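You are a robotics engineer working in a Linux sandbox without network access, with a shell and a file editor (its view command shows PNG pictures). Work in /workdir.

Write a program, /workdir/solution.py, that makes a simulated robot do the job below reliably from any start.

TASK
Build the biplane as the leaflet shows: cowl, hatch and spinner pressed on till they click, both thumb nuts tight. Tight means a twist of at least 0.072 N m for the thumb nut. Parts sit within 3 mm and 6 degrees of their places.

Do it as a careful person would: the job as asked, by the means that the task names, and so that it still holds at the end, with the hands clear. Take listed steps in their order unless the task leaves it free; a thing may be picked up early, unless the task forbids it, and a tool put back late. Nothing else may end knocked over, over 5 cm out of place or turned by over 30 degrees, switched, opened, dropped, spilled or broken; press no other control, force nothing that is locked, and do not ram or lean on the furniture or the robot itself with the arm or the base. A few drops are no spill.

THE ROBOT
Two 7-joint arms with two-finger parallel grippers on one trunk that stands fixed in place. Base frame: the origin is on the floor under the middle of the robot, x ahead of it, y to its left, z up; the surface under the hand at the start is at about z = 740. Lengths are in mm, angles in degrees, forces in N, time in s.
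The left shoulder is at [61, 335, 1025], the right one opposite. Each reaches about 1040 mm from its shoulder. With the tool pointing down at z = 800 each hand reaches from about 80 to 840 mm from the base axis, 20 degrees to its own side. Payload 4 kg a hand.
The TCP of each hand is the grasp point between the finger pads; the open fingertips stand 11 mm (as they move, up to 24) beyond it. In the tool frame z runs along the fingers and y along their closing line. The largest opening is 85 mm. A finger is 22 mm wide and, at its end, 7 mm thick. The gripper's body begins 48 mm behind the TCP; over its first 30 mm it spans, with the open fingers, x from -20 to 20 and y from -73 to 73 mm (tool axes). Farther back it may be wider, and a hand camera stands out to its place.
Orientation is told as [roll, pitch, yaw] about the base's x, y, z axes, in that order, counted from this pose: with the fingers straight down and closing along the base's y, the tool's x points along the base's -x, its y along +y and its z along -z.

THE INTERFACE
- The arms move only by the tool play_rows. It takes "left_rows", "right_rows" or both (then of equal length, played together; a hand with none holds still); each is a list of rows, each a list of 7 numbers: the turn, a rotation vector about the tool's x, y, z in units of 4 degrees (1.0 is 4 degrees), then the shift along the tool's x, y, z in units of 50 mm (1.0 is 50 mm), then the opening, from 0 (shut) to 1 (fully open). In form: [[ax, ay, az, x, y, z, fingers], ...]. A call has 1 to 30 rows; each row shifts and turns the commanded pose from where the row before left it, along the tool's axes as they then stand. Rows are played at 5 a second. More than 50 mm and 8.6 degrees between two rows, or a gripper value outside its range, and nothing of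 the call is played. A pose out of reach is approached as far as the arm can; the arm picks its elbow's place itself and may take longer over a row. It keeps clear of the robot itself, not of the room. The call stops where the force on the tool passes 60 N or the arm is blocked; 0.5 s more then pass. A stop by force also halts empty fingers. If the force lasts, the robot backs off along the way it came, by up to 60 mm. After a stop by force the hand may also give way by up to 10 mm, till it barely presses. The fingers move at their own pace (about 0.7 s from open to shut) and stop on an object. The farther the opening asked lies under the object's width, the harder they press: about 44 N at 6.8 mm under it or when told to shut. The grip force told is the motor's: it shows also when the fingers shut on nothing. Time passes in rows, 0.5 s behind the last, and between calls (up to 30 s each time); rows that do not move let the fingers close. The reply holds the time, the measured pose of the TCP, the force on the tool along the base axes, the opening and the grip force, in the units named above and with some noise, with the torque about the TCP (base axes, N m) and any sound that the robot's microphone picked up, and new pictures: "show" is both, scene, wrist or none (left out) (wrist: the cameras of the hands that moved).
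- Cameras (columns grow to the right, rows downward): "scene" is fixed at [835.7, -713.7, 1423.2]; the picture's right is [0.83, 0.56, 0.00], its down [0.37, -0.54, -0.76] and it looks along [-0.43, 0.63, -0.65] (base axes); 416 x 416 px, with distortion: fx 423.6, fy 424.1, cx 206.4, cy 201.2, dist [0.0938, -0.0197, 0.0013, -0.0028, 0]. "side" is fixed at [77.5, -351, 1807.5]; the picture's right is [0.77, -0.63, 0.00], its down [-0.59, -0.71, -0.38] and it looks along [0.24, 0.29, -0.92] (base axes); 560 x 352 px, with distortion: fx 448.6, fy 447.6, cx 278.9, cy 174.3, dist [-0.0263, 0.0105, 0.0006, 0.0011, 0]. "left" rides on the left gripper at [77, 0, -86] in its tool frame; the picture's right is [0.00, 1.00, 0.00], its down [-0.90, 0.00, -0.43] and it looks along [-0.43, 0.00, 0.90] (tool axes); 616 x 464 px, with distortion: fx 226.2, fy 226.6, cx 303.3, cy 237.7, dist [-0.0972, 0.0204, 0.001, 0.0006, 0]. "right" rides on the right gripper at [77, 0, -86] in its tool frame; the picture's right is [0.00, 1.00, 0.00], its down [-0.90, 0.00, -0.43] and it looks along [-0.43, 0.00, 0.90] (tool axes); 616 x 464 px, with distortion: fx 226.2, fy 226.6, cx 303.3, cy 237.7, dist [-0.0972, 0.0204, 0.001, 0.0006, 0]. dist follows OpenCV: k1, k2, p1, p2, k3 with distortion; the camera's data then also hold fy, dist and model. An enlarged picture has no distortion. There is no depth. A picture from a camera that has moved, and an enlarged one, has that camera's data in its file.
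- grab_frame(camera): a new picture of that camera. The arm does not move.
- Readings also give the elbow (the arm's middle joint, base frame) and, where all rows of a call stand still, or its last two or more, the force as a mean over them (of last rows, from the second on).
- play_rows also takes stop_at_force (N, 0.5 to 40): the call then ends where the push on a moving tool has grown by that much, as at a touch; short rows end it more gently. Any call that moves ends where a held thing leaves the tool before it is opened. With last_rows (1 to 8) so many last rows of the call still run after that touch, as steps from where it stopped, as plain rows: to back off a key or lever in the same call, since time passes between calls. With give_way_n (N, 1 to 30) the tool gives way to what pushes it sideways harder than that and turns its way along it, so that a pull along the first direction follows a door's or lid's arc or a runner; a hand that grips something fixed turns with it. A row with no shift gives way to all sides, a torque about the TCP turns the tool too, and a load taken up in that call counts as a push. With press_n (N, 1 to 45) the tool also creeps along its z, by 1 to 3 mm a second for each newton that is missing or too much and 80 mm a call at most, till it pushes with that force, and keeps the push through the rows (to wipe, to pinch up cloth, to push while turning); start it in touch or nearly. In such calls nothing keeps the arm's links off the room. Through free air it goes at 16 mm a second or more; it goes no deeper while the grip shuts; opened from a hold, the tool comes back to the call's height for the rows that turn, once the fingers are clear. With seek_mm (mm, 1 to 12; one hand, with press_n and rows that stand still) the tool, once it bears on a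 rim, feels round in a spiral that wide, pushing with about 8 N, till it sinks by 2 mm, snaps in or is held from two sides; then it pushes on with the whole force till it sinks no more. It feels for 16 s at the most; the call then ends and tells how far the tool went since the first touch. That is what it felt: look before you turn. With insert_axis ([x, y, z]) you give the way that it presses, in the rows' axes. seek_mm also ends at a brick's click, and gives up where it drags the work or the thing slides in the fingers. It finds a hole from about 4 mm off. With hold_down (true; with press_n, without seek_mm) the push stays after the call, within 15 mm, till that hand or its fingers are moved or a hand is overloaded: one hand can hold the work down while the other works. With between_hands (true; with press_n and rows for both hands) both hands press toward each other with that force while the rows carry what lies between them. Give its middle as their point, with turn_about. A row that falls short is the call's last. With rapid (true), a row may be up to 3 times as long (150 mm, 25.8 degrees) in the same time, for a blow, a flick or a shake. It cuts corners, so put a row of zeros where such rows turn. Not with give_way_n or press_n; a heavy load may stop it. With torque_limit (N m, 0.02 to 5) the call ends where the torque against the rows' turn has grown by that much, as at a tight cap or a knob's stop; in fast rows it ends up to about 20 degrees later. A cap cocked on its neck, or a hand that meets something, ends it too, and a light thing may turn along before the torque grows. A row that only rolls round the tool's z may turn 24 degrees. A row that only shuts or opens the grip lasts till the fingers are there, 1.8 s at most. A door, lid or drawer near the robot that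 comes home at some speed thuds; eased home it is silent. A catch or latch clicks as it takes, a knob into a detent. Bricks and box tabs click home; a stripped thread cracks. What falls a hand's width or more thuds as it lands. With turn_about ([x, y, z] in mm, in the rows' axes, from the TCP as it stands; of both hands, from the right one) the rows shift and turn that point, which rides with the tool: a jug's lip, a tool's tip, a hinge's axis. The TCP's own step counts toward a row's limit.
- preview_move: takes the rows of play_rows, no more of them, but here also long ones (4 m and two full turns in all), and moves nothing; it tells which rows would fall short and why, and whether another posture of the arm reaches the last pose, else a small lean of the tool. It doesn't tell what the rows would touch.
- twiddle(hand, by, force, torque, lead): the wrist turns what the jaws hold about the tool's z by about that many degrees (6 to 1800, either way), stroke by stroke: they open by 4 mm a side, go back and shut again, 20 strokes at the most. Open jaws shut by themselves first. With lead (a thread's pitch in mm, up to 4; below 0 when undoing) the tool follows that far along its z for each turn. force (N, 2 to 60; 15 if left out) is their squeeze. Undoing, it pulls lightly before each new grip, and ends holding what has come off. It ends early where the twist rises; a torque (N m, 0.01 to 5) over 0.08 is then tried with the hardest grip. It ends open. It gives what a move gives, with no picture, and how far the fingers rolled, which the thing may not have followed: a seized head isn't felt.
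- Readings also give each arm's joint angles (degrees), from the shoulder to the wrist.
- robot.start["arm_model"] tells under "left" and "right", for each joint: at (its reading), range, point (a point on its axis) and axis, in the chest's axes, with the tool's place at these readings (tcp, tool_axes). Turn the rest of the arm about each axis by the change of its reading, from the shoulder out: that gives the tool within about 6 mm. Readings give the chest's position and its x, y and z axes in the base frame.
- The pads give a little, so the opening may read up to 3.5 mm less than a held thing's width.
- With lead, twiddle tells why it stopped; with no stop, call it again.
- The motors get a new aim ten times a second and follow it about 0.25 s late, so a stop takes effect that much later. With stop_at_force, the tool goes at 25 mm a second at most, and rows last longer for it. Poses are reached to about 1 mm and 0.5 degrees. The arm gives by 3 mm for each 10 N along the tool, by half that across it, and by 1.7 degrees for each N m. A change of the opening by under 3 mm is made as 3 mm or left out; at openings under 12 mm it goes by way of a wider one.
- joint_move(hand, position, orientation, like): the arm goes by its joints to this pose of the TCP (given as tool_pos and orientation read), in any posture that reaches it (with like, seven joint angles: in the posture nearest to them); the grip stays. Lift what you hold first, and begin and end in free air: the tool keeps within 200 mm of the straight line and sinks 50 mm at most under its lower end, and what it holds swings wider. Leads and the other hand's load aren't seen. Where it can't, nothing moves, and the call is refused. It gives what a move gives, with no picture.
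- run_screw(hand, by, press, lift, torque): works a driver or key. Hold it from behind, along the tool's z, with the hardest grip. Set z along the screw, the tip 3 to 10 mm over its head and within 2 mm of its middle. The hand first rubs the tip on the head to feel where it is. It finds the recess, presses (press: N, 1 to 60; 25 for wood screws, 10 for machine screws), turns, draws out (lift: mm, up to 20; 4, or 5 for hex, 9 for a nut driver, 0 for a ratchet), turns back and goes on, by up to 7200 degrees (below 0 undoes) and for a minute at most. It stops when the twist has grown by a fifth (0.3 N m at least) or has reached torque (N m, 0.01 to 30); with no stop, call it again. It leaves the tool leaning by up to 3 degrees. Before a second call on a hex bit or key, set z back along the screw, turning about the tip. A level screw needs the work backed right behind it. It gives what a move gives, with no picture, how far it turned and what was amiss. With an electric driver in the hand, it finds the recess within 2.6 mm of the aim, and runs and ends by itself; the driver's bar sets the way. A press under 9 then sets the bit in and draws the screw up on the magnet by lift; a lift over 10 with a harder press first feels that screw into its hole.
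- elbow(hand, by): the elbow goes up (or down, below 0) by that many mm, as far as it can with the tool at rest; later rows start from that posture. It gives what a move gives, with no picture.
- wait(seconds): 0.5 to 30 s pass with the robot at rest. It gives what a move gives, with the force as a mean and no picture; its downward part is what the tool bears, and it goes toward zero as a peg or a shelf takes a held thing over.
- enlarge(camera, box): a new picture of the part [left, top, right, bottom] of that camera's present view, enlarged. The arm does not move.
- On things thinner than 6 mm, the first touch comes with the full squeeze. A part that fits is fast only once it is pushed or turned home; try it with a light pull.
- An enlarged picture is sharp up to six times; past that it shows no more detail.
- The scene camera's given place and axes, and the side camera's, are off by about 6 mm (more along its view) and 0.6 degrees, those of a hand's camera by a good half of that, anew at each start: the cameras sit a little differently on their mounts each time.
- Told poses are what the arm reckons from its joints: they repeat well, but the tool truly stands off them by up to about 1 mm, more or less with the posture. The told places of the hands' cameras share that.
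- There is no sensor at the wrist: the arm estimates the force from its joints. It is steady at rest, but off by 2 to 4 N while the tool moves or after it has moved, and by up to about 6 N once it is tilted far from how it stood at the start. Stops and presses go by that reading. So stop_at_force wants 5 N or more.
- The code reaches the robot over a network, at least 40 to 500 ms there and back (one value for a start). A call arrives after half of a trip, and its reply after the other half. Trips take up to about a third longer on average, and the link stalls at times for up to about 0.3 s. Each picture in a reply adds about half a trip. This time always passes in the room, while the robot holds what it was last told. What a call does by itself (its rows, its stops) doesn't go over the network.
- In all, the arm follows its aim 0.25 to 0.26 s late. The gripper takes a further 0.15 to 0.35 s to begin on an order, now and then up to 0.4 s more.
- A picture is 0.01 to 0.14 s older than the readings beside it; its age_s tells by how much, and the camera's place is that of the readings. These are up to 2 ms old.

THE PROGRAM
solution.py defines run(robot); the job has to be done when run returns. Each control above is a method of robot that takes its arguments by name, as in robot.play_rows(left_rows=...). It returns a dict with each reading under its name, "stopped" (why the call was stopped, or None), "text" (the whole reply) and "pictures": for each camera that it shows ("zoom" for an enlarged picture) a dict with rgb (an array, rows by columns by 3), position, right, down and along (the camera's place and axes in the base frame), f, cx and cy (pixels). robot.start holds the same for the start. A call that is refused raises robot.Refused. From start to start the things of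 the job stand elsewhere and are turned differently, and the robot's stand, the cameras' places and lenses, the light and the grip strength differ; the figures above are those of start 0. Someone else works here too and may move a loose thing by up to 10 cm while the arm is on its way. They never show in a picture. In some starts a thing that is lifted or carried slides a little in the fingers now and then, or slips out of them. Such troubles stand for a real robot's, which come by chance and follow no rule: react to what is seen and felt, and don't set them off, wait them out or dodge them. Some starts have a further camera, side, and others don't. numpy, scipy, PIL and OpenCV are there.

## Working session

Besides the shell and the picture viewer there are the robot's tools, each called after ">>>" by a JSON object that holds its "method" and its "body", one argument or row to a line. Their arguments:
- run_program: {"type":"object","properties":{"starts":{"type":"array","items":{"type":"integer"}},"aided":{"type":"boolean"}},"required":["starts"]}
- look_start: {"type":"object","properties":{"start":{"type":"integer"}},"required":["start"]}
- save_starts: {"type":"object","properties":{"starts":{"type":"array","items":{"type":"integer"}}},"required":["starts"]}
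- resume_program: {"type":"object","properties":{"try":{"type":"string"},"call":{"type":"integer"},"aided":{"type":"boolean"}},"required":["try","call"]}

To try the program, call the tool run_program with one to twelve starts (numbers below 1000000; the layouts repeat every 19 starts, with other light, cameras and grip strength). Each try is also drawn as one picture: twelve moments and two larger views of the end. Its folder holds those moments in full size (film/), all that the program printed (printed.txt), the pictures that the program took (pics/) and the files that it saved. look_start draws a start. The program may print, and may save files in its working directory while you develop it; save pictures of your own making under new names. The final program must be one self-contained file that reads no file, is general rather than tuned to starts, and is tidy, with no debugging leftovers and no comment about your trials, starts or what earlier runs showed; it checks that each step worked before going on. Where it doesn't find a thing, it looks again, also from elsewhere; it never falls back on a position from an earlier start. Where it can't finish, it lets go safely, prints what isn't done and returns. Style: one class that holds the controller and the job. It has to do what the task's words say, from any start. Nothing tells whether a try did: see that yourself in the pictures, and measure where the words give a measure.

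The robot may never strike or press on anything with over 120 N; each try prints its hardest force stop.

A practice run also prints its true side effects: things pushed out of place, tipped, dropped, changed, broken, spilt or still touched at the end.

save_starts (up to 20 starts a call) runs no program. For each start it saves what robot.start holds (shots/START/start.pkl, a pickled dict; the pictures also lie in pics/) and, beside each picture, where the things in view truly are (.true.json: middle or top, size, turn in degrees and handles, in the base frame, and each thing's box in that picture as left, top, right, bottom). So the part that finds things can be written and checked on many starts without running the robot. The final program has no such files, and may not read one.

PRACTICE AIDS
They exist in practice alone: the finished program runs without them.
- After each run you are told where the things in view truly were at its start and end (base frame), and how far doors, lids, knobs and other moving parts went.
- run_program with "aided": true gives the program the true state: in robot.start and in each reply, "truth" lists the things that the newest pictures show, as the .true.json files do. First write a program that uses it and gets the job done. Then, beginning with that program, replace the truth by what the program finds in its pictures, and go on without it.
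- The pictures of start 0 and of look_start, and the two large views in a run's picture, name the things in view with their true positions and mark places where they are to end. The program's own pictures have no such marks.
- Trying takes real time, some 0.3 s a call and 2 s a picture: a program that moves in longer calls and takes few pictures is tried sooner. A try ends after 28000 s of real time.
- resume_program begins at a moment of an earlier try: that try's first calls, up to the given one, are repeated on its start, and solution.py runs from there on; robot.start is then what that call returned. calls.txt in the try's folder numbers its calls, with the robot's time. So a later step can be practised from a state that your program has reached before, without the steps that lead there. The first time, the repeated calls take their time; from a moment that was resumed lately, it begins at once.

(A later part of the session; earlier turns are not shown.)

```bash
cd /workdir && cat src/e_handle.py
```

```text
    # ---------------------------------------------------------------------------- taking a part

    def corners(self, name, pose):
        return apply(pose, PARTS[name].shape.corners)

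    def room(self, name, tool, width, margin):
        """By how much the fingers can open round a part of this width; 0 if the hand does not fit."""
        things = self.scene(name) + [(GROUND, self.board)]

        def fits(opening):
            return clearance(apply(tool, hand_points(min(round(opening), FULL_OPENING))), things, 3) >= margin

        if not fits(width) or clearance(points_of(things), [(WRIST, tool)], 3) < margin:
            return 0
        return next((gap for gap in (16, 10, 6) if fits(width + gap)), 0)

    def plans(self, name, lying, seat=None, beside=None, spare=False):
        """The ways to take a part as it lies and to bring it to its seat, best first, one from each side.
        Either may be None: that end is then in the air, where there may be another hand's grip beside it."""
        part, grips = PARTS[name], [grip for grip in grips_of(name) if grip.spare or not spare]
        tools, costs = np.array([grip.tool for grip in grips]), np.array([grip.cost for grip in grips])
        facing = (part.holds[0].pose @ DOWN)[:3, 0]     # the side on which the hand's camera had best be
        if is_nut(name) and lying is not None:          # so that the other camera sees it between the fingers
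            facing = (0, HANDS[self.nearer_hands(lying[:3, 3])[0]], 0)
        options = []
        for pose, target in product(*([None] if each is None else [each @ turn for turn in part.alike]
                                      for each in (lying, seat))):
            cost = costs.copy()
            for end, most in ((pose, 62), (target, part.lean)):
                if end is not None:
                    lean = angle_between((end @ tools)[:, :3, 2], DOWNWARD)
                    cost += np.where(lean < most, 0.4 * lean, np.inf)
            if target is not None:
                cost += 10 * (1 - (target @ tools)[:, :3, 0] @ seat[:3, :3] @ facing)
            if beside is not None:
                cost += 0.5 * angle_between(tools[:, :3, 2], beside.tool[:3, 2])
            options += [(cost[i], grips[i], pose, target) for i in np.flatnonzero(cost < np.inf)]
        options.sort(key=lambda option: option[0])
        rooms, offered = {}, []

        def room(end, grip, margin):
            if end is None:
                return 16
            key = ((end @ grip.tool).round(1) + 0).tobytes(), margin
            if key not in rooms:
                rooms[key] = self.room(name, end @ grip.tool, grip.width, margin)
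            return rooms[key]

        for margin, seat_margin, least in ((2, 0.9, 10), (0.9, 0.9, 6), (0.9, -0.3, 6)):
            for _, grip, pose, target in options:
                turns = np.concatenate([(end @ grip.tool)[:3, :3] for end in (pose, target) if end is not None])
                if any(np.abs(turns - each).max() < 0.1 for each in offered):
                    continue
                gap = room(target, grip, seat_margin) and room(pose, grip, margin)
                if gap >= least and (beside is None or hands_apart(grip, beside)):
                    offered.append(turns)
                    yield Plan(grip, pose, target, gap)

    def behind(self, tool, width):
        """The nearest pose behind this one from which the hand can go straight up."""
        poses = [tool @ frame(z=-back) for back in (45, 75, 110)]
        points = hand_points(min(round(width) + 6, FULL_OPENING)) + (0, 0, 4)
        return next((pose for pose in poses if not hidden(apply(pose, points), (0, 0, 1e6), self.scene()).any()),
                    poses[0])

    def choose(self, name, plans, hands=None):
        """The first plan that an arm can follow, with that hand and its route; None if there is none.  Those
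        of a kind that has been tried twice are put back."""
        def kind(plan):
            lean = angle_between((plan.pose @ plan.grip.tool)[:3, 2], DOWNWARD)
            return round(awkwardness(name, plan.pose[2, :3]) / 30), round(lean / 15), plan.grip.width

        hands = hands or self.nearer_hands(self.poses[name][:3, 3], name)
        for hand in filter(self.wound_up, hands):
            self.park(hand)
        while batch := list(islice(plans, 8)):
            for hand, plan in product(hands, sorted(batch, key=lambda each: self.tried.count(kind(each)) // 2)):
                self.park(self.other(hand))
                grasp = plan.pose @ plan.grip.tool
                later = None if plan.target is None else self.deepest(name, plan.target @ plan.grip.tool)
                legs = self.route(hand, self.behind(grasp, plan.grip.width + plan.gap), [grasp], later)
                if legs:
                    self.tried.append(kind(plan))
                    return hand, plan, legs
        return None

    def approach(self, hand, plan, legs):
        self.opening[hand] = min(plan.grip.width + plan.gap, FULL_OPENING)
        legs = legs + [(plan.pose @ plan.grip.tool @ frame(z=-45), None)]
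        self.require(self.follow(hand, legs), "the arm did not get to the part")
        self.rest(hand)

    def close_on(self, hand, name, pose, grip):
        """Goes in from just behind a part and grips it."""
        grasp = pose @ grip.tool
        self.move(hand, grasp @ frame(z=-35))
        if not self.move(hand, grasp, 4, stop_at_force=8):
            for each in [each for each in self.poses if each not in self.mounted and PARTS[each].stand is None]:
                self.lose(each)
            raise RuntimeError(f"the fingers met something on their way to the {name}")
        self.set_fingers(hand, 0)
        self.require(max(1.5, grip.width - 4) < self.width(hand) < grip.width + min(4, 1 + grip.width / 8),
                     f"the fingers missed the {name}")
        x, _, z = (inv(self.tool(hand)) @ grasp)[:3, 3]
        self.held[hand] = Load(name, frame(x, 0, z) @ inv(grip.tool), self.width(hand))

    def grasp(self, hand, name, plan, legs):
        """Grips a part by a plan, after a last look at it from close by."""
        self.approach(hand, plan, legs)
        view, middle = self.look(hand, self.corners(name, plan.pose)), frame(*middle_at(name, plan.pose))
        fit = self.fit([view], name, plan.pose, (2.5, 2.5, 0.3, 0.2, 0.2, 3), middle)
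        if fit.score < 0.75:
            leaning = self.fit([view], name, plan.pose, (2.5, 2.5, 0.8, 4, 4, 4), middle)
            fit = leaning if leaning.score > fit.score + 0.12 else fit
        self.lose(name)
        out_of_sight = fit.doubt == np.inf
        self.require(fit.score >= GOOD_FIT or out_of_sight, f"the {name} is not where it was")
        self.close_on(hand, name, fit.pose, plan.grip)
        del self.lost[name]

    def way_out(self, hand):
        """The shift that takes a gripped part off its peg or seat, or from under what hangs over it."""
        name, held, width = self.held[hand]
        part, pose = PARTS[name], self.aim[hand] @ held
        places = [self.plane @ part.seat] + ([self.board @ part.stand] if part.way == AFT else [])
        if any(norm((pose - place)[:3, 3]) < part.depth + 3 for place in places):
            return self.way_in(name) * -max(18, part.depth + 4)
        points = np.r_[apply(pose, part.shape.points), apply(self.aim[hand], hand_points(round(width)))]
        others = points_of(self.scene())

        def covered(shift):
            return any(hidden(others, (0, 0, -1e6), [(part.shape, shifted(pose, shift + play))]).any()
                       for play in ring((0, 0, 0), 2, count=6))

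        def free(shift):
            return min(clearance(points + shift * (share, share, 1), self.scene(), 10) for share in (0.3, 0.6, 1))

        for distance in (15, 30, 45, 70) if covered(np.zeros(3)) else ():
            shifts = [shift for shift in ring((0, 0, 3), distance, count=12) if not covered(shift) and free(shift) > 0]
            if shifts:
                return max(shifts, key=free)
        return np.zeros(3)

    def pick(self, hand, name, plan, legs):
        self.grasp(hand, name, plan, legs)
        start, shift = self.aim[hand], self.way_out(hand)
        for goal in (raised(start, shift[2]), shifted(start, shift), raised(shifted(start, shift), 24)):
            if not np.allclose(goal, self.aim[hand]):
                self.move(hand, goal, 3.5)

    # ------------------------------------------------------------------ bettering how a part lies

    def finished_plane(self):
        """The (shape, pose) of the parts as they will sit on the plane."""
        return [(part.shape, self.plane @ part.seat) for part in PARTS.values()]

    def free_spots(self, hand):
        """Three places on the mat, handy for this hand, with much room round them now and later."""
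        things, home = self.scene() + self.finished_plane(), (430, HANDS[hand] * 150, self.board[2, 3])
        spots = [apply(self.board, (x, y, 0)) for x in range(-100, 161, 20) for y in range(-340, 341, 20)]
        spots.sort(key=lambda spot: 0.1 * norm(spot - home)
                   - clearance([spot + (0, 0, z) for z in (5, 30, 116)], things, 80))
        chosen = []
        for spot in spots:
            if len(chosen) < 3 and all(norm(spot - each) > 70 for each in chosen):
                chosen.append(spot)
        return chosen

    def resting_places(self, hand):
        """The poses in which a hand's load can be laid down, best first.  A wing goes back on its rests."""
        name, held, width = self.held[hand]
        part, places = PARTS[name], []
        if name.endswith(("wing", "tailplane")) and angle_between(inv(held)[2, :3], DOWNWARD) < 50:
            places.append((-1, self.board @ part.stand))
        for (rank, spot), (cost, pose) in product(enumerate(self.free_spots(hand)), ways_down(name, held, width)):
            places += [(cost + 8 * rank + abs(spin) / 30, frame(*spot, heading(self.aim[hand] @ DOWN) + spin) @ pose)
                       for spin in range(-150, 181, 30)]
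        for cost, place in sorted(places, key=lambda entry: entry[0]):
            tool, load = place @ inv(held), apply(place, part.shape.points)
            points = np.r_[load, apply(tool, hand_points(round(width) + 10))]
            if (self.room(name, tool, width, 0) and (cost < 0 or clearance(load, self.scene()) > 8)
                    and all(clearance(points + (0, 0, z), self.scene(), 6) > 5 for z in range(20, 140, 12))):
                yield place

    def lay_down(self, hand):
        """Lowers what the hand holds onto a free place, or else where it is, and lets go."""
        name, held, _ = self.held[hand]
        self.park(self.other(hand))
        blocked = []
        for place in islice(self.resting_places(hand), 120):
            goal, spot = place @ inv(held), middle_at(name, place)
            legs = all(norm(spot - each) > 50 for each in blocked) and self.route(hand, raised(goal, 15), [goal])
            if legs and self.follow(hand, legs[:-1]):
                if self.move(hand, raised(goal, 15), 5, stop_at_force=10):
                    break
                blocked.append(spot)
        else:
            goal = raised(self.aim[hand], self.board[2, 3] - self.aim[hand][2, 3])
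        self.rest(hand)
        self.push(hand, raised(goal, -4))
        self.release(hand)
        self.lose(name)
        self.withdraw(hand)

    def shift(self, name):
        """Lays a part down in a better posture or on a better place; False if no hand can get at it."""
        def cost(plan):
            down = min(cost for cost, _ in ways_down(name, inv(plan.grip.tool), plan.grip.width))
            lean = angle_between((plan.pose @ plan.grip.tool)[:3, 2], DOWNWARD)
            return down + plan.grip.cost / 2 + lean / 8 - plan.gap

        choice = self.choose(name, iter(sorted(self.plans(name, self.poses[name]), key=cost)))
        if choice:
            hand, plan, legs = choice
            self.pick(hand, name, plan, legs)
            self.lay_down(hand)
        return choice is not None

    def sweeps(self, name):
        """The ways to push a part into the open with the shut fingers, best first: the tool's pose behind
        it, and the push."""
        part = PARTS[name].shape, self.poses[name]
        points, middle = apply(part[1], part[0].points), middle_at(name, part[1])
        things, fingers = self.scene(name) + [(GROUND, self.board)], hand_points(0)
        level, top, touching, sweeps = self.ground(middle), points[:, 2].max(), clearance(points, things, 0), []
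        for yaw in range(0, 360, 20):
            way = frame(yaw=yaw)[:3, 0]
            if min(clearance(points + way * far, things) for far in range(8, 41, 8)) < touching - 0.5:
                continue
            merit = clearance(points + way * 40, self.scene(name), 40) - max(beyond_mat(
                apply(inv(self.board), middle + way * 40)), -30)
            for turn, lean in product(range(0, 360, 90), (0, 30, -30, 55)):
                tool = frame(yaw=yaw + turn, pitch=lean) @ DOWN
                cloud = apply(tool, fingers)
                tips = cloud[cloud[:, 2] < cloud[:, 2].min() + 3]
                for height in np.arange(level + 1, max(top - 2, level + 1.1), 4):
                    place = np.r_[middle[:2] - tips.mean(axis=0)[:2], height - tips[:, 2].min()]
                    low = (cloud + place)[cloud[:, 2] + place[2] < top + 2]
                    place -= way * ((low @ way).max() - (points @ way).min() + 3)
                    swept = np.concatenate([cloud + place + way * far for far in range(0, 46, 5)])
                    if clearance(swept, things, 3) > 1.5 and clearance(swept, [part], 0) < -1.2:
                        sweeps.append((merit - abs(lean) / 3 - (height - level), shifted(tool, place), way * 45))
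                        break
        return [sweep[1:] for sweep in sorted(sweeps, key=lambda sweep: -sweep[0])]

    def nudge(self, name):
        """Pushes a part that no grip fits round into the open; False if that cannot be done either."""
        def kind(push):
            return tuple(np.rint(push / 45))

        sweeps = sorted(self.sweeps(name), key=lambda sweep: self.tried.count(kind(sweep[1])))
        for hand, (start, push) in product(self.nearer_hands(self.poses[name][:3, 3]), sweeps[:40]):
            self.park(self.other(hand))
            self.opening[hand] = 0.0
            if self.travel(hand, start @ frame(z=-35), [start, shifted(start, push)]):
                self.tried.append(kind(push))
                self.poses[name] = shifted(self.poses[name], push)
                self.lose(name)
                if self.move(hand, start, 4, stop_at_force=8):
                    self.move(hand, shifted(start, push), 3, stop_at_force=8)
                self.withdraw(hand)
                return True
        return False

    def meetings(self, giver, plan):
        """The poses in the air in which a hand can hold out its load for the other to take it by a plan."""
< truncated lines 268-376 >
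...lf.board[2, 3], heading(pose))
            slide = self.board[:3, 0] * (along - np.clip(along, -1.5, 1.5))
            self.board = shifted(self.board, slide)
            for name in set(self.poses) - set(self.mounted):
                self.poses[name] = shifted(self.poses[name], slide)
        for name in self.mounted:
            self.poses[name] = pose @ inv(self.plane) @ self.poses[name]
        self.plane = pose

    def in_chocks(self, pose):
        _, across, height, roll, _, yaw = to_step(inv(self.board) @ pose)
        return abs(across) < 6 and height < 2 and abs(roll) < 1.5 and abs(yaw) < 2

    def watch(self, hand, name, pose, seat=None):
        """Brings this free hand's camera to where it sees a part from the side, clear of the other hand,
        which may be about to take it from this pose to a seat; False if it cannot."""
        other = self.other(hand)
        body = hand_shape(round(self.width(other)), None)
        busy = [(body, self.tool(other)), (PARTS[name].shape, pose)]
        if seat is not None:
            busy.append((body, seat @ inv(pose) @ self.tool(other)))
        options = []
        for swing, tilt in product((0, 25, -25), (22, 8)):
            yaw = heading(self.plane) + HANDS[hand] * (swing - 90)
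            tool = self.viewpoint(hand, middle_at(name, pose), 310, yaw, tilt, 38)
            view = self.planned_view(hand, tool)
            seen, _ = self.edge_points(view, PARTS[name].shape, pose, self.in_the_way(view, name), 1)
            if clearance(apply(tool, hand_points(FULL_OPENING)), busy + self.scene()) >= 20:
                options.append((len(seen) * (1 - abs(swing) / 200) * (1 + tilt / 60), tool))
        self.opening[hand] = FULL_OPENING
        options.sort(key=lambda option: -option[0])
        return any(self.travel(hand, tool) for _, tool in options)

    def look_at_seat(self, hand, name, pose):
        """A picture of a part and of the edges that lie nearest to its seat, both lengthwise and across."""
        onto, (stood, offset) = PARTS[name].onto, self.carrier(name)
        view = self.planned_view(hand, self.tool(hand))
        points, directions = self.edge_points(view, shape_of(onto), stood, self.in_the_way(view, onto), 1)
        order = np.argsort(norm(points - middle_at(name, offset), axis=1))
        marks = [points[order[np.abs(directions[order, axis]) > 0.8][:80]] for axis in (0, 1)]
        return self.look(hand, np.r_[self.corners(name, pose), apply(stood, np.concatenate(marks))], 6)

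    def sight(self, hand, name, pose, watched):
        """Pictures of a part at or near its seat, the more telling one first, and that seat, all as this hand's
        arm reckons places."""
        onto, (stood, offset) = PARTS[name].onto, self.carrier(name)
        views = [self.look_at_seat(each, name, pose) for each in (hand, self.other(hand))[:1 + watched]]

        def fit(view, guess, play):
            spread = play, play, 0.4 if view.hand == hand else 0.8, 0.3, 0.3, play / 3
            return self.fit([view], onto, guess, spread, guess @ offset)

        for play in (1.5, 6):
            fits = [fit(view, stood, play) for view in views]
            seen = [each for each in fits if each.score >= GOOD_FIT + 0.05 and each.doubt < 1]
            if seen:
                break
        self.require(seen, f"the {onto} is not to be seen in its place")
        best = min(seen, key=lambda each: max(each.doubt, 0.6))
        fits = [each if each is best else fit(view, best.pose, 1.2) for view, each in zip(views, fits)]
        poses = [each.pose if each.score >= GOOD_FIT else best.pose for each in fits]
        stood = poses[0]
        views = [view._replace(camera=stood @ inv(each) @ view.camera) for view, each in zip(views, poses)]
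        if onto in PARTS:
            self.move_plane(shifted(self.plane, ((stood - self.poses[onto]) @ offset)[:3, 3] * (1, 1, 0)))
            self.poses[onto] = stood
        else:
            self.move_plane(stood)
        seat = levelled(stood @ offset) if is_nut(name) else stood @ offset
        return views if best is fits[0] else views[::-1], seat

    def measure_load(self, hand, views, unsure=False):
        """Finds how the part really lies in the fingers, where it may have slid or turned."""
        load, tool = self.held[hand], next(view.tool for view in views if view.hand == hand)
        pads = tool @ frame(z=fingertip(load.width) - 6)
        swivel = 0.05 if is_nut(load.name) else 1      # a nut's lean is not to be seen in the dark
        rocking = 5 if unsure or load.width > 40 else 0.6      # what is held by its thin edges can also rock
        skew = 4 if unsure else 0.8

        def fit(guess, spread):
            return self.fit(views, load.name, guess, np.repeat((1, swivel), 3) * spread, pads)

        best = first = fit(tool @ load.pose, (2, 0.4, 2, 0.4, 3, 0.4))
        for turn in (0, -14, 14, -30, 30) if first.score < 0.78 else ():
            rough = fit(pads @ frame(pitch=turn * swivel) @ inv(pads) @ tool @ load.pose, (5, 0.5, 5, rocking, 7, skew))
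            fine = fit(rough.pose, (1, 0.3, 1, rocking / 4, 1.5, skew / 3))
            if fine.score > first.score + 0.05 and fine.support > best.support:
                best = fine
        if views[0].hand != hand:       # its place is then wanted as the other camera has it
            other = self.fit(views[:1], load.name, best.pose, (1, 1, 1, 0.05, 0.05, 0.05), pads)
            best = best._replace(pose=other.pose) if other.score >= GOOD_FIT + 0.05 else best
        change = to_step(inv(pads) @ best.pose @ inv(tool @ load.pose) @ pads)
        slid = norm(change[:3]) > 3 or norm(change[3:]) > 4
        self.held[hand] = load._replace(pose=inv(tool) @ best.pose)
        self.require(best.score >= GOOD_FIT + (0.12 if slid else -0.05), f"the {load.name} is unclear in the fingers")

    def carrier_gave_way(self, hand, name):
        """Whether a part has tipped the plane instead of going into its slot."""
        onto, (stood, offset) = PARTS[name].onto, self.carrier(name)
        views = [self.look_at_seat(hand, name, stood @ offset)]
        fit = self.fit(views, onto, stood, (0.6, 1.5, 0.5, 2.5, 0.3, 0.5), self.plane)
        return fit.score < GOOD_FIT or ((stood - fit.pose) @ offset)[2, 3] > 2.5

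    def drive_home(self, hand, goal):
        """Pushes the part in, feeling its way where it sticks, and gives how far it stays short of goal."""
        name = self.held[hand].name
        part, way, left = PARTS[name], self.way_in(name), np.inf
        self.rest(hand)
        self.clicked = False
        for _ in range(6):
            self.push(hand, self.deepest(name, goal))
            before, left = left, (goal - self.tool(hand))[:3, 3] @ way
            if left < part.short or left > before - 1 or part.way[1] and not has_entered(name, left):
                break
            self.wiggle(hand, way, 1.6 if left > part.depth - 3 else 1.3 if part.click else 0.6)
        if part.click and (left < part.short or self.clicked):
            self.press(hand, goal, way, part.click)
            left = min(left, (goal - self.tool(hand))[:3, 3] @ way)
        self.move(hand, shifted(goal, -way * left), 5)
        return left

    def lower_upper_wing(self, hand, goal):
        """Like drive_home.  As the lower wings droop, the struts lean outward; so once on its studs the wing
        goes down at one end after the other, each time drawn to that side."""
        left = self.drive_home(hand, raised(goal, 11)) + 11
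        if has_entered("upper wing", left):
            seat = goal @ self.held[hand].pose
            for y, z, roll in ((2, 7, 0), (2, 4.3, -1.4), (-2, 4.3, -1.4), (-2, 1.5, 0), (0, 1, 0)):
                self.move(hand, seat @ frame(0, y, z, roll=roll) @ inv(seat) @ goal, 0.6)
        return left

    def feed(self, hand, goal):
        """Puts the part in from just before its seat; False if it did not enter.  What has entered is not
        pulled out again, as the plane might come along."""
        name = self.held[hand].name
        part = PARTS[name]
        for distance in (5, 2):
            self.rest(hand)
            self.move(hand, shifted(goal, -self.way_in(name) * (part.depth + distance)), 2)
        left = (self.lower_upper_wing if name == "upper wing" else self.drive_home)(hand, goal)
        entered = left < part.short or has_entered(name, left)
        return self.fast or entered and not (part.beyond < 0 and self.carrier_gave_way(hand, name))

    def insert(self, hand, plan):
        """Lines the part up by both cameras and puts it in; if it does not go, anew and a little aside."""
        name = self.held[hand].name
        part, way = PARTS[name], self.way_in(name)
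        turn, goal = inv(self.plane @ part.seat) @ plan.target, plan.target @ inv(self.held[hand].pose)
        for unwind, forth in product((False, True), (1, -1, 0)):
            aside = self.plane[:3, :3] @ np.multiply(part.aside, (forth, 1, 1))
            lookout = shifted(goal, aside - way * (part.depth + 12))
            if unwind and forth == 1:
                self.park(hand, True)
            if self.travel(hand, lookout, [self.deepest(name, goal)]):
                break
        else:
            raise RuntimeError("the arm did not get to the plane")
        watched = self.watch(self.other(hand), name, lookout @ self.held[hand].pose, plan.target)
        across = self.plane[:3, [axis for axis in (2, 0, 1) if not part.way[axis]]]
        for size, aside in product((1.1, 2.2), ((0, 0), (1, 0), (-1, 0), (0, 1), (0, -1))):
            self.rest(hand)
            views, seat = self.sight(hand, name, self.tool(hand) @ self.held[hand].pose, watched)
            self.measure_load(hand, views)
            goal = shifted(seat @ turn @ inv(self.held[hand].pose), across @ aside * size)
            self.require(self.room(name, goal, self.held[hand].width, -1 - size * any(aside)),
                         f"the {name} lies askew in the fingers")
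            hover = shifted(goal, -way * (part.depth + 8))
            above = raised(hover, max(0, lookout[2, 3] - hover[2, 3]))
            self.require(self.follow(hand, [(above, None), (hover, None)]), "the arm did not get to the seat")
            if self.feed(hand, goal):
                return watched
            self.move(hand, hover, 3)
            self.follow(hand, [(above, None), (lookout, None)])
        raise RuntimeError(f"the {name} does not go home")

    def release(self, hand):
        load = self.held.pop(hand)
        self.poses[load.name] = self.tool(hand) @ load.pose
        self.set_fingers(hand, load.width + np.clip(self.room(load.name, self.tool(hand), load.width, 0.5), 6, 10))

    def withdraw(self, hand):
        self.move(hand, self.behind(self.aim[hand], self.width(hand)), 8)

    def hold_plane(self, hand):
        """Grips the upper wing across its chord, near its tip, with the hand leaning away from the plane.  The
        grip also sets the wing square on its studs."""
        side, chord, wing = HANDS[hand], PARTS["upper wing"].holds[0].width, self.poses["upper wing"]
        tip, skew = frame(5, side * 136, 2), np.clip(heading(wing) - heading(self.plane), -1, 1)
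        self.opening[hand] = chord + 18
        for lean in (45, 52, 38):
            grip = tip @ frame(yaw=-90 * side, pitch=-lean) @ DOWN @ frame(z=9 - fingertip(chord))
            tool = wing @ grip
            if self.room("upper wing", tool, chord, 2) and self.travel(hand, tool @ frame(z=-45), [tool]):
                break
        else:
            raise RuntimeError(f"the {hand} hand cannot get at the upper wing")
        self.rest(hand)
        view = self.look(hand, apply(wing @ tip, box(-30, 30, -50, 30, 0, 6)))
        fit = self.fit([view], "upper wing", wing, (2, 1, 0.7, 0.1, 0.1, 0.2), wing @ tip)
        tool = (fit.pose if fit.score >= GOOD_FIT else wing) @ frame(yaw=-skew) @ grip
        self.move(hand, tool @ frame(z=-30))
        self.rest(hand)
        self.require(self.move(hand, tool, 4, stop_at_force=8), "the fingers met the upper wing")
        self.set_fingers(hand, 0)
        self.require(abs(self.width(hand) - chord) < 4, "the fingers missed the upper wing")

    def straighten(self, hand):
        """Takes the strut on this side by its edges, pushes the lower wing home with it and leans it inward, so
        that its tab passes under its slot in the upper wing."""
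        name = hand + " strut"
        plans = (plan for plan in self.plans(name, self.plane @ PARTS[name].seat) if plan.grip.width > 10)
        choice = self.choose(name, plans, [hand])
        self.require(choice, f"no hand can get at the {name}")
        _, plan, legs = choice
        self.approach(hand, plan, legs)
        self.close_on(hand, name, plan.pose, plan.grip)
        inward = self.way_in(hand + " wing")
        self.push(hand, shifted(self.aim[hand], inward * 7))
        foot = frame(*(self.tool(hand) @ self.held[hand].pose)[:3, 3] - inward, heading(self.plane))
        start = shifted(self.tool(hand), -inward)
        for lean in (0, 3.8, 1.5):
            self.move(hand, foot @ frame(roll=HANDS[hand] * lean) @ inv(foot) @ start, 0.3)
        self.release(hand)
        self.withdraw(hand)

    def turn_nut(self, hand, way=1):
        """Runs a nut down its stud, till the wrist has felt the full twist twice in a row; with a way of -1 it
        is slackened instead.  The other hand keeps the plane from turning along."""
        helper, load = self.other(hand), self.held[hand]
        self.hold_plane(helper)
        del self.held[hand]
        self.poses[load.name] = first = self.aim[hand] @ load.pose
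        start = self.aim[hand] @ frame(load.pose[0, 3])     # the tool on the nut's axis
        stood, offset = self.carrier(load.name)
        thread = np.clip((first - stood @ offset)[2, 3] + 0.5, 0, THREAD)
        goes, force, torque = (14, 15, TIGHT) if way > 0 else (2, 40, 2 * TIGHT)
        turned, stops = 0.0, 0
        for _ in range(goes):
            self.note(self.robot.twiddle(hand=hand, by=way * (90 if stops else 450), force=force, torque=torque,
                                         lead=way * PITCH))
            self.aim[hand], self.opening[hand] = self.tool(hand), load.width + 9
            turned += way * abs(float(self.reading.get("fingers rolled") or 0))
            sunk = min(turned / 360 * PITCH, thread)
            self.poses[load.name] = raised(first, -sunk)
            stopped = self.reading["stopped"] or ""
            stops = stops + 1 if "torque" in stopped else 0
            if stops == 2 or "nothing" in stopped:
                break
            spin = heading(self.tool(hand) @ DOWN) - heading(start @ DOWN)
            self.move(hand, start @ frame(z=sunk, yaw=-spin), 2)
        self.fast = stops == 2
        self.set_fingers(helper, self.width(helper) + 18)
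        self.withdraw(helper)
        self.require(self.fast or way < 0, f"the {load.name} does not get tight")
```

```bash
cd /workdir && sed -n 266,378p src/e_handle.py
```

```text
    def meetings(self, giver, plan):
        """The poses in the air in which a hand can hold out its load for the other to take it by a plan."""
        name, held, _ = self.held[giver]
        first, last = inv(held), plan.grip.tool
        turn = np.eye(4)
        turn[:3, :3] = Rotation.align_vectors([(0, -HANDS[giver], 0), DOWNWARD], [
            (first - last)[:3, 2], (first + last)[:3, 2] - first[:3, 0] / 20], [100, 1])[0].as_matrix()
        for pitch, y in product((0, 40, -40, 90, -90), (-170, 170, 0)):
            place = frame(440, self.board[1, 3] + y, self.board[2, 3] + max(225, 120 + size_of(name) / 2), pitch=pitch)
            pose = place @ turn @ frame(*-middle_of(name))
            points = [apply(pose @ tool, hand_points(FULL_OPENING)) for tool in (first, last)]
            if clearance(np.concatenate([*points, apply(pose, PARTS[name].shape.points)]), self.scene()) > 20:
                yield pose

    def takings(self, taker, name, beside):
        """The plans by which a hand can take a part over from the grip beside, and bring it to its seat."""
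        plans = islice(self.plans(name, None, self.plane @ PARTS[name].seat, beside), 6)
        return (plan for plan in plans if self.route(taker, self.deepest(name, plan.target @ plan.grip.tool)))

    def hand_over(self, giver):
        """Passes a part to the other hand, and gives that hand's plan."""
        taker, (name, held, width) = self.other(giver), self.held[giver]
        aside = self.aim[giver].copy()      # out of the other arm's way, while its reach is tried
        aside[:2, 3] = apply(self.board, (30, HANDS[giver] * 280, 0))[:2]
        aside[2, 3] = self.passing_height(giver, aside, LOW)
        self.travel(giver, aside)
        plans = self.takings(taker, name, Grip(inv(held), width))
        for plan, pose in ((plan, pose) for plan in plans for pose in self.meetings(giver, plan)):
            grasp = pose @ plan.grip.tool
            legs = self.route(taker, grasp @ frame(z=-130), [grasp], plan.target @ plan.grip.tool)
            if legs and self.travel(giver, pose @ inv(held), [pose @ inv(held) @ frame(z=-130)]):
                break
        else:
            raise RuntimeError(f"the hands cannot meet to turn the {name} over")
        self.opening[taker] = plan.grip.width + 16
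        self.require(self.follow(taker, legs + [(grasp @ frame(z=-55), None)]), "the hands did not meet")
        self.rest(taker)
        pose = self.tool(giver) @ held
        self.measure_load(giver, [self.look(hand, self.corners(name, pose)) for hand in (taker, giver)], True)
        held = self.held[giver].pose
        self.require(hands_apart(plan.grip, Grip(inv(held), width), 0), f"the {name} lies askew in the fingers")
        self.close_on(taker, name, self.tool(giver) @ held, plan.grip)
        del self.held[giver]
        self.set_fingers(giver, width + 12)
        self.withdraw(giver)
        self.move(giver, self.aim[giver] @ frame(z=-85))
        self.park(giver)
        return plan

    def turn_over(self, name):
        """Takes up a part that lies the wrong way up with one hand, and takes it over with the other.
        Gives that hand and its plan; None if it cannot be done."""
        for taker in self.nearer_hands(self.poses[name][:3, 3], name):
            giver = self.other(taker)
            self.park(giver)
            plans = islice(self.plans(name, self.poses[name], spare=True), 12)
            choice = self.choose(name, (plan for plan in plans if any(self.takings(taker, name, plan.grip))), [giver])
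            if choice:
                self.pick(giver, name, *choice[1:])
                return taker, self.hand_over(giver)
        return None

    # --------------------------------------------------------------------------- putting a part on

    def way_in(self, name):
        return self.plane[:3, :3] @ PARTS[name].way

    def deepest(self, name, goal):
        """Where the push that brings a part to goal aims."""
        return shifted(goal, self.way_in(name) * PARTS[name].beyond)

    def push(self, hand, goal):
        """Creeps to goal; False if it touched something on the way."""
        distance = norm(goal[:3, 3] - self.aim[hand][:3, 3])
        return self.move(hand, goal, max(1.0, distance / 29), stop_at_force=TOUCH)

    def wiggle(self, hand, way, radius):
        """Feels for the way in: with a light push, it circles and turns to and fro."""
        start, across = self.aim[hand], null_space([way])
        depth = 2.5 if way[2] < -0.5 else 1.0      # sideways the arm is stiffer, and the plane less firm
        legs = []
        for step in range(1, 25):
            angle, size = step * np.pi / 4, max(np.sin(step * np.pi / 24), 0) ** 0.7
            shift = way * min(step, depth) + across @ (np.cos(angle), np.sin(angle)) * radius * size
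            rocking = from_step(np.r_[0, 0, 0, way @ start[:3, :3] * np.sin(angle * 2 / 3) * size * 1.5])
            legs.append((shifted(start, shift) @ rocking, None))
        self.follow(hand, legs)

    def press(self, hand, goal, way, limit):
        """Presses on step by step until a click is heard; gives up at the limit, in N, or past the goal."""
        idle, step = self.force(hand), 2.0 if way[2] < -0.5 else 0.7
        for _ in range(30):
            if self.clicked or (idle - self.force(hand)) @ way > limit or (self.tool(hand) - goal)[:3, 3] @ way > 5:
                break
            self.move(hand, shifted(self.aim[hand], way * step))
        self.fast = self.clicked

    def carrier(self, name):
        """The pose of the thing that takes a part, and the part's seat in that thing's frame."""
        part = PARTS[name]
        if part.onto in PARTS:
            return self.poses[part.onto], inv(PARTS[part.onto].seat) @ part.seat
        return self.plane, part.seat

    def move_plane(self, pose):
        """Takes note of where the fuselage was seen.  In its chocks it stands level, unless a wheel has ridden
        up; and if it has gone lengthwise by more than its play, the board has slid with it."""
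        if self.in_chocks(pose):
            along, _, _, roll, _, _ = to_step(inv(self.board) @ pose)
            if abs(roll) < 0.6:
                pose = frame(*pose[:2, 3], self.board[2, 3], heading(pose))
            slide = self.board[:3, 0] * (along - np.clip(along, -1.5, 1.5))
            self.board = shifted(self.board, slide)
```

```bash
cd /workdir && cat src/f_job.py
```

```text
    # ------------------------------------------------------------------------------------ the job

    def find_plane(self):
        """Looks where the plane stands after a mishap: in its chocks, or else about where it was."""
        views = list(islice(self.look_round(apply(self.plane, (50, 0, 70)), 240), 2))
        guesses = [(self.board, (3, 3, 0.4, 0.3, 0.3, 1))]
        guesses += [(self.plane @ frame(yaw=yaw), (6, 6, 2, 3, 1, 4)) for yaw in (0, -10, 10, -20, 20)]
        best = Fit(self.plane)
        for guess, spread in guesses if views else ():
            self.move_plane(guess)
            fit = self.fit(views, "fuselage", guess, spread)
            fit = self.fit(views, "fuselage", fit.pose, np.divide(spread, 2))
            if fit.score > max(GOOD_FIT, best.score + 0.03):
                best = fit
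            if best.score > 0.9:
                break
        self.move_plane(best.pose)

    def put_plane_back(self):
        """Lifts the plane by its fuselage and stands it in its chocks again."""
        for hand, yaw in product(self.nearer_hands(self.plane[:3, 3]), (180, 0)):
            grip = frame(64, 0, 44, yaw) @ DOWN @ frame(z=-fingertip(38))
            self.park(self.other(hand))
            self.opening[hand] = 60
            if self.travel(hand, self.plane @ grip @ frame(z=-45), [self.plane @ grip, self.board @ grip]):
                self.require(self.move(hand, self.plane @ grip, 4, stop_at_force=8), "the fingers met the plane")
                self.set_fingers(hand, 0)
                for goal in (raised(self.aim[hand], 16), raised(self.board @ grip, 14), self.board @ grip):
                    self.move(hand, goal, 1.5)
                self.move_plane(self.board)
                self.set_fingers(hand, 60)
                self.withdraw(hand)
                return

    def recover(self):
        self.clear_hands()
        self.find_plane()
        for _ in range(2):
            if not self.in_chocks(self.plane):
                self.put_plane_back()
                self.find_plane()

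    def seen_at_seat(self, hand, name, watched):
        """Looks for a part that has been let go at its seat, and takes note of its pose there."""
        self.rest(hand)
        views, seat = self.sight(hand, name, self.poses[name], watched)
        for spread in ((1.5, 1.5, 1.5, 2, 2, 2), (4, 4, 4, 6, 6, 6)):
            fit = self.fit(views, name, seat, spread, frame(*middle_at(name, seat)))
            if fit.score >= GOOD_FIT:
                self.poses[name] = fit.pose
                return True
        return False

    def seen_from_side(self, name, hands=HANDS):
        for hand in hands:
            self.park(self.other(hand))
            if self.watch(hand, name, self.poses[name]) and self.seen_at_seat(hand, name, False):
                return True
        return False

    def misplacement(self, name, pose):
        """How far a part with this pose lies short of its seat, how far off it otherwise, and how much turned."""
        stood, offset = self.carrier(name)
        shift = middle_at(name, inv(stood @ offset) @ pose) - middle_of(name)
        short = max(0, -shift @ PARTS[name].way)
        return short, norm(shift + np.multiply(PARTS[name].way, short)), turn_between(name, stood @ offset, pose)

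    def is_on(self, name, pose):
        short, off, turn = self.misplacement(name, pose)
        return np.hypot(short, off) < 3 and turn < 5

    def is_caught(self, name, pose):
        """Whether a part has entered its seat, but has yet to be pushed, clicked or screwed home."""
        part, (short, off, turn) = PARTS[name], self.misplacement(name, pose)
        loose = not self.fast and (part.click or is_nut(name) or short > part.short)
        return loose and (short < part.short + 1 or has_entered(name, short)) and off < 3 and turn < 9

    def spread_of_wings(self, hand):
        """How much farther apart than in the leaflet the two wings are at the strut on this side."""
        names, side = (hand + " wing", "upper wing"), HANDS[hand]
        self.park(self.other(hand))
        self.require(self.watch(hand, names[0], self.poses[names[0]]), f"the {hand} strut is out of sight")
        self.rest(hand)
        view, heights = self.look(hand, apply(self.plane, box(-24, 34, 0, 165 * side, 25, 120))), []
        for name in names:
            seat = self.plane @ PARTS[name].seat
            fit = self.fit([view], name, self.poses[name], (1.5, 1.5, 0.7, 2, 0.5, 0.7))
            self.require(fit.score >= GOOD_FIT, f"the {name} is not to be made out")
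            self.poses[name] = fit.pose
            heights.append(((fit.pose @ inv(seat) - np.eye(4)) @ self.plane @ (0, 108 * side, 70, 1))[2])
        return heights[1] - heights[0]

    def settle_struts(self):
        """Makes sure that both struts' tabs are in the upper wing's slots; tight nuts are slackened for that."""
        for hand in HANDS:
            for goes_left in (3, 2, 1, 0):
                if self.spread_of_wings(hand) < 4.2:
                    break
                self.require(goes_left, f"the {hand} strut is not in its slot in the upper wing")
                for nut in list(filter(is_nut, self.mounted)):
                    turner = self.grip_at_seat(nut)
                    self.mounted.remove(nut)
                    self.turn_nut(turner, -1)
                    self.withdraw(turner)
                self.straighten(hand)

    def check_seat(self, name, hand=None, watched=False):
        """Finds how a part sits on the plane.  What has clicked or got tight is there, even unseen."""
        if not (hand and self.seen_at_seat(hand, name, watched) or self.seen_from_side(name) or self.fast):
            self.lose(name)
            raise RuntimeError(f"the {name} is not to be seen on the plane")
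        if name == "upper wing":
            self.settle_struts()

    def let_go(self, hand, watched=False):
        """Leaves a part on the plane, a nut once it is tight, and looks how it sits."""
        name = self.held[hand].name
        (self.turn_nut if is_nut(name) else self.release)(hand)
        self.withdraw(hand)
        self.check_seat(name, hand, watched and not is_nut(name))

    def take_up(self, name):
        """Gets a part into a hand so that it can be mounted, and gives that hand and its plan.  If it lies
        badly for that, it may only be laid better; then there are none."""
        lying = self.poses[name]
        choice = self.choose(name, self.plans(name, lying, self.plane @ PARTS[name].seat))
        if choice:
            self.pick(choice[0], name, *choice[1:])
            return choice[:2]
        stubborn = is_flat(name) or len(self.tried) > 4
        taken = self.turn_over(name) if stubborn and awkwardness(name, lying[2, :3]) > 45 else None
        if not (taken or self.shift(name) or self.nudge(name)):
            self.lose(name)
            raise RuntimeError(f"no hand can get at the {name}")
        return taken

    def clear_nuts(self):
        """Takes a nut from where the wings would cover it; False if there is none to take."""
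        return any(self.shift(nut) for nut in list(filter(is_nut, self.poses))
                   if clearance([self.poses[nut][:3, 3] + (0, 0, 116)], self.finished_plane(), 65) < 65)

    def grip_at_seat(self, name):
        """Grips a part that is on the plane, and gives the hand that has it."""
        choice = self.choose(name, self.plans(name, self.poses[name], self.plane @ PARTS[name].seat))
        self.require(choice, f"no hand can get at the {name}")
        self.grasp(choice[0], name, *choice[1:])
        return choice[0]

    def push_home(self, name):
        """Pushes or screws a part that is caught in its seat the rest of the way."""
        short = self.misplacement(name, self.poses[name])[0]
        hand = self.grip_at_seat(name)
        if not is_nut(name):
            self.drive_home(hand, shifted(self.aim[hand], self.way_in(name) * short))
        self.let_go(hand)

    def attempt(self, name):
        """One go at a part, from wherever an earlier one has left it."""
        if "wing" in name and self.clear_nuts():
            return
        if not self.is_caught(name, self.poses[name]):
            if self.fast or self.is_on(name, self.poses[name]):
                self.check_seat(name)
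            elif taken := self.take_up(name):
                self.let_go(taken[0], self.insert(*taken))
            else:
                return
        if self.is_caught(name, self.poses[name]):
            self.push_home(name)
        short = self.misplacement(name, self.poses[name])[0]
        self.require(self.fast or self.is_on(name, self.poses[name]), f"the {name} does not sit in its place")
        self.require(self.fast or not PARTS[name].click or short < 1, f"the {name} has not clicked on")
        if name == "propeller":     # the spinner will push it the rest of the way
            self.poses[name] = shifted(self.poses[name], self.way_in(name) * short)
        self.mounted.append(name)

    def clear_hands(self):
        """Lets go of what a hand still holds, and takes both hands away from the work."""
        for hand in sorted(HANDS, key=lambda each: each in self.held):
            load = self.held.get(hand)
            if load and any(test(load.name, self.tool(hand) @ load.pose) for test in (self.is_on, self.is_caught)):
                self.release(hand)
                self.withdraw(hand)
            elif load:
                self.lay_down(hand)
            elif self.tool(hand)[2, 3] < self.passing_height(hand, self.tool(hand)):
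                self.set_fingers(hand, max(self.opening[hand], self.width(hand) + 6))
                self.withdraw(hand)
            self.park(hand)

    def mount(self, name):
        self.clicked = self.fast = troubled = False
        self.tried = []
        for _ in range(20):
            try:
                if troubled:
                    self.recover()
                troubled = False
                if not (self.search(name) or self.search(name)):
                    print(f"The {name} is not to be found.")
                    return False
                self.attempt(name)
            except (RuntimeError, self.robot.Refused) as trouble:
                print(f"{name}: {trouble}")
                troubled = True
            if name in self.mounted:
                return True
        return False

    def prepare(self):
        """Finds the board and how the cameras sit on the hands."""
        self.require(self.find_board(), "the board is not to be found")
        self.require(all(self.calibrate(hand) for hand in HANDS), "the fuselage is not to be made out")

    def persist(self, step):
        """Tries a step up to three times; False if it never worked."""
        for _ in range(3):
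            try:
                step()
                return True
            except (RuntimeError, self.robot.Refused) as trouble:
                print(f"{step.__name__}: {trouble}")
        return False

    def inspect(self):
        """Looks whether the struts have stayed in while the nuts were turned."""
        self.clear_hands()
        self.settle_struts()

    def build(self):
        sound = False
        if self.persist(self.prepare):
            for _ in range(3):
                if not all(name in self.mounted or self.mount(name) for name in PARTS):
                    break
                sound = self.persist(self.inspect)
                if len(self.mounted) == len(PARTS):
                    break
            self.persist(self.clear_hands)
        left = [name for name in PARTS if name not in self.mounted] or ([] if sound else ["the struts' check"])
        print("Not done: " + ", ".join(left) if left else "The biplane is built.")


def run(robot):
    BiplaneBuilder(robot).build()
```

```bash
cd /workdir && grep -n "right nut\|left nut\|TROUBLE\|FAILED" runs/051_start206/log.txt | head -40 | cut -c1-220
```

```text
31:[145s c107] cand27 left nut [[-135.0, -322.0], [3.0, -287.0], [201.0, -108.0], [202.0, -132.0], [192.0, -407.0], [-132.0, -215.0]]
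32:[167s c118] rec28 left nut 0.84 [-133.3, -321.1, -0.2, 0.1, 0.0, 5.9] awk 0 0.8s
33:[167s c118] cand29 right nut [[3.0, -287.0], [201.0, -108.0], [202.0, -132.0], [192.0, -407.0], [-132.0, -215.0]]
34:[176s c126] rec30 right nut 0.81 [3.6, -286.0, -0.3, 0.0, 0.0, 5.8] awk 0 0.8s
344:[876s c623] CHECKPOINT before left nut call 623 real 536 cpu 54
345:[876s c623] ==== MOUNT left nut
346:[876s c625] PLAN left nut right grip [0.0, 0.0, 4.0, 0.0, 0.0, 0.0] gap 16 from [-133.3, -321.1, -0.2, -0.0, -0.0, 10.9] lean 0 to [0.1, 24.8, 120.0, 0.0, 0.0, 90.3] 0.2s
347:[882s c628] fit175 left nut 0.81 doubt 0.17 d [0.2, -0.2, -0.0, -0.0, 0.0, -0.1]
349:[889s c633] carry left nut [113, 158, 140] 0.2s
354:[897s c639] fit179 left nut 0.72 doubt 0.16 d [0.3, 0.1, -0.3, 0.0, -0.0, -0.0]
355:[897s c639] fit180 left nut 0.70 doubt 0.15 d [0.4, 0.1, -0.3, 0.0, -0.1, -0.0]
356:[897s c639] fit181 left nut 0.70 doubt 0.15 d [-0.0, 0.0, -0.0, 0.0, -0.0, -0.0]
357:[897s c639] fit182 left nut 0.72 doubt 0.15 d [0.4, 0.1, -0.3, -0.0, -0.1, -0.0]
358:[897s c639] fit183 left nut 0.74 doubt 0.15 d [0.1, -0.1, 0.0, 0.0, -0.0, -0.0]
359:[897s c639] fit184 left nut 0.69 doubt 0.15 d [0.4, 0.1, -0.2, 0.0, -0.1, -0.0]
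360:[897s c639] fit185 left nut 0.68 doubt 0.15 d [-0.0, 0.0, -0.0, 0.0, -0.0, -0.0]
361:[897s c639] fit186 left nut 0.75 doubt 0.14 d [0.6, 0.1, -0.3, -0.0, -0.0, -0.0]
362:[897s c639] fit187 left nut 0.75 doubt 0.14 d [-0.0, -0.0, -0.0, 0.0, -0.0, -0.0]
363:[897s c639] fit188 left nut 0.72 doubt 0.15 d [0.4, 0.1, -0.2, 0.0, -0.1, -0.0]
364:[897s c639] fit189 left nut 0.73 doubt 0.15 d [0.1, 0.0, 0.0, 0.0, -0.0, -0.0]
378:[1151s c674] fit192 left nut 0.81 doubt 0.41 d [-0.7, 0.2, -0.5, 0.1, -0.4, 0.0]
379:[1151s c674] ==== DONE left nut True rel seat [0.4, 1.4, -0.4, 0.1, -0.4, 0.1]
380:[1151s c674] CHECKPOINT before right nut call 674 real 864 cpu 56
381:[1151s c674] ==== MOUNT right nut
382:[1154s c678] PLAN right nut right grip [0.0, 0.0, 4.0, 0.0, 0.0, 0.0] gap 16 from [3.6, -286.0, -0.3, -0.0, 0.0, 14.8] lean 0 to [0.1, -22.7, 120.0, 0.0, 0.0, 90.3] 0.3s
383:[1160s c681] fit193 right nut 0.82 doubt 0.17 d [0.5, 0.3, -0.0, -0.0, 0.0, -0.2]
385:[1168s c686] carry right nut [132, 152, 140] 0.1s
390:[1176s c692] fit197 right nut 0.64 doubt 0.13 d [0.7, 0.3, -2.4, 0.0, -0.0, -0.0]
391:[1176s c692] fit198 right nut 0.62 doubt 0.13 d [0.7, 0.3, -2.4, 0.0, -0.0, 0.0]
392:[1176s c692] fit199 right nut 0.62 doubt 0.12 d [-0.0, -0.1, -0.0, 0.0, -0.0, -0.0]
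393:[1176s c692] fit200 right nut 0.68 doubt 0.13 d [0.6, -0.0, -2.4, -0.0, -0.0, 0.0]
394:[1176s c692] fit201 right nut 0.68 doubt 0.12 d [0.0, -0.0, -0.0, -0.0, -0.0, 0.0]
395:[1176s c692] fit202 right nut 0.63 doubt 0.12 d [0.5, -0.0, -2.3, -0.0, -0.0, -0.0]
396:[1176s c692] fit203 right nut 0.65 doubt 0.12 d [0.0, 0.0, 0.0, -0.0, -0.0, -0.0]
397:[1176s c692] fit204 right nut 0.62 doubt 0.13 d [0.7, 0.3, -2.5, 0.0, -0.0, 0.0]
398:[1176s c692] fit205 right nut 0.60 doubt 0.12 d [0.1, 0.1, 0.0, 0.0, -0.0, 0.0]
399:[1176s c692] fit206 right nut 0.61 doubt 0.13 d [0.4, -0.1, -2.2, -0.0, -0.0, 0.0]
400:[1176s c692] fit207 right nut 0.62 doubt 0.13 d [0.0, -0.0, -0.0, -0.0, -0.0, 0.0]
407:[1219s c712] !! TROUBLE right nut RuntimeError('the right nut does not get tight')
423:[1246s c729] PUSH HOME right nut [6.01, 0.74, 0.33]
```

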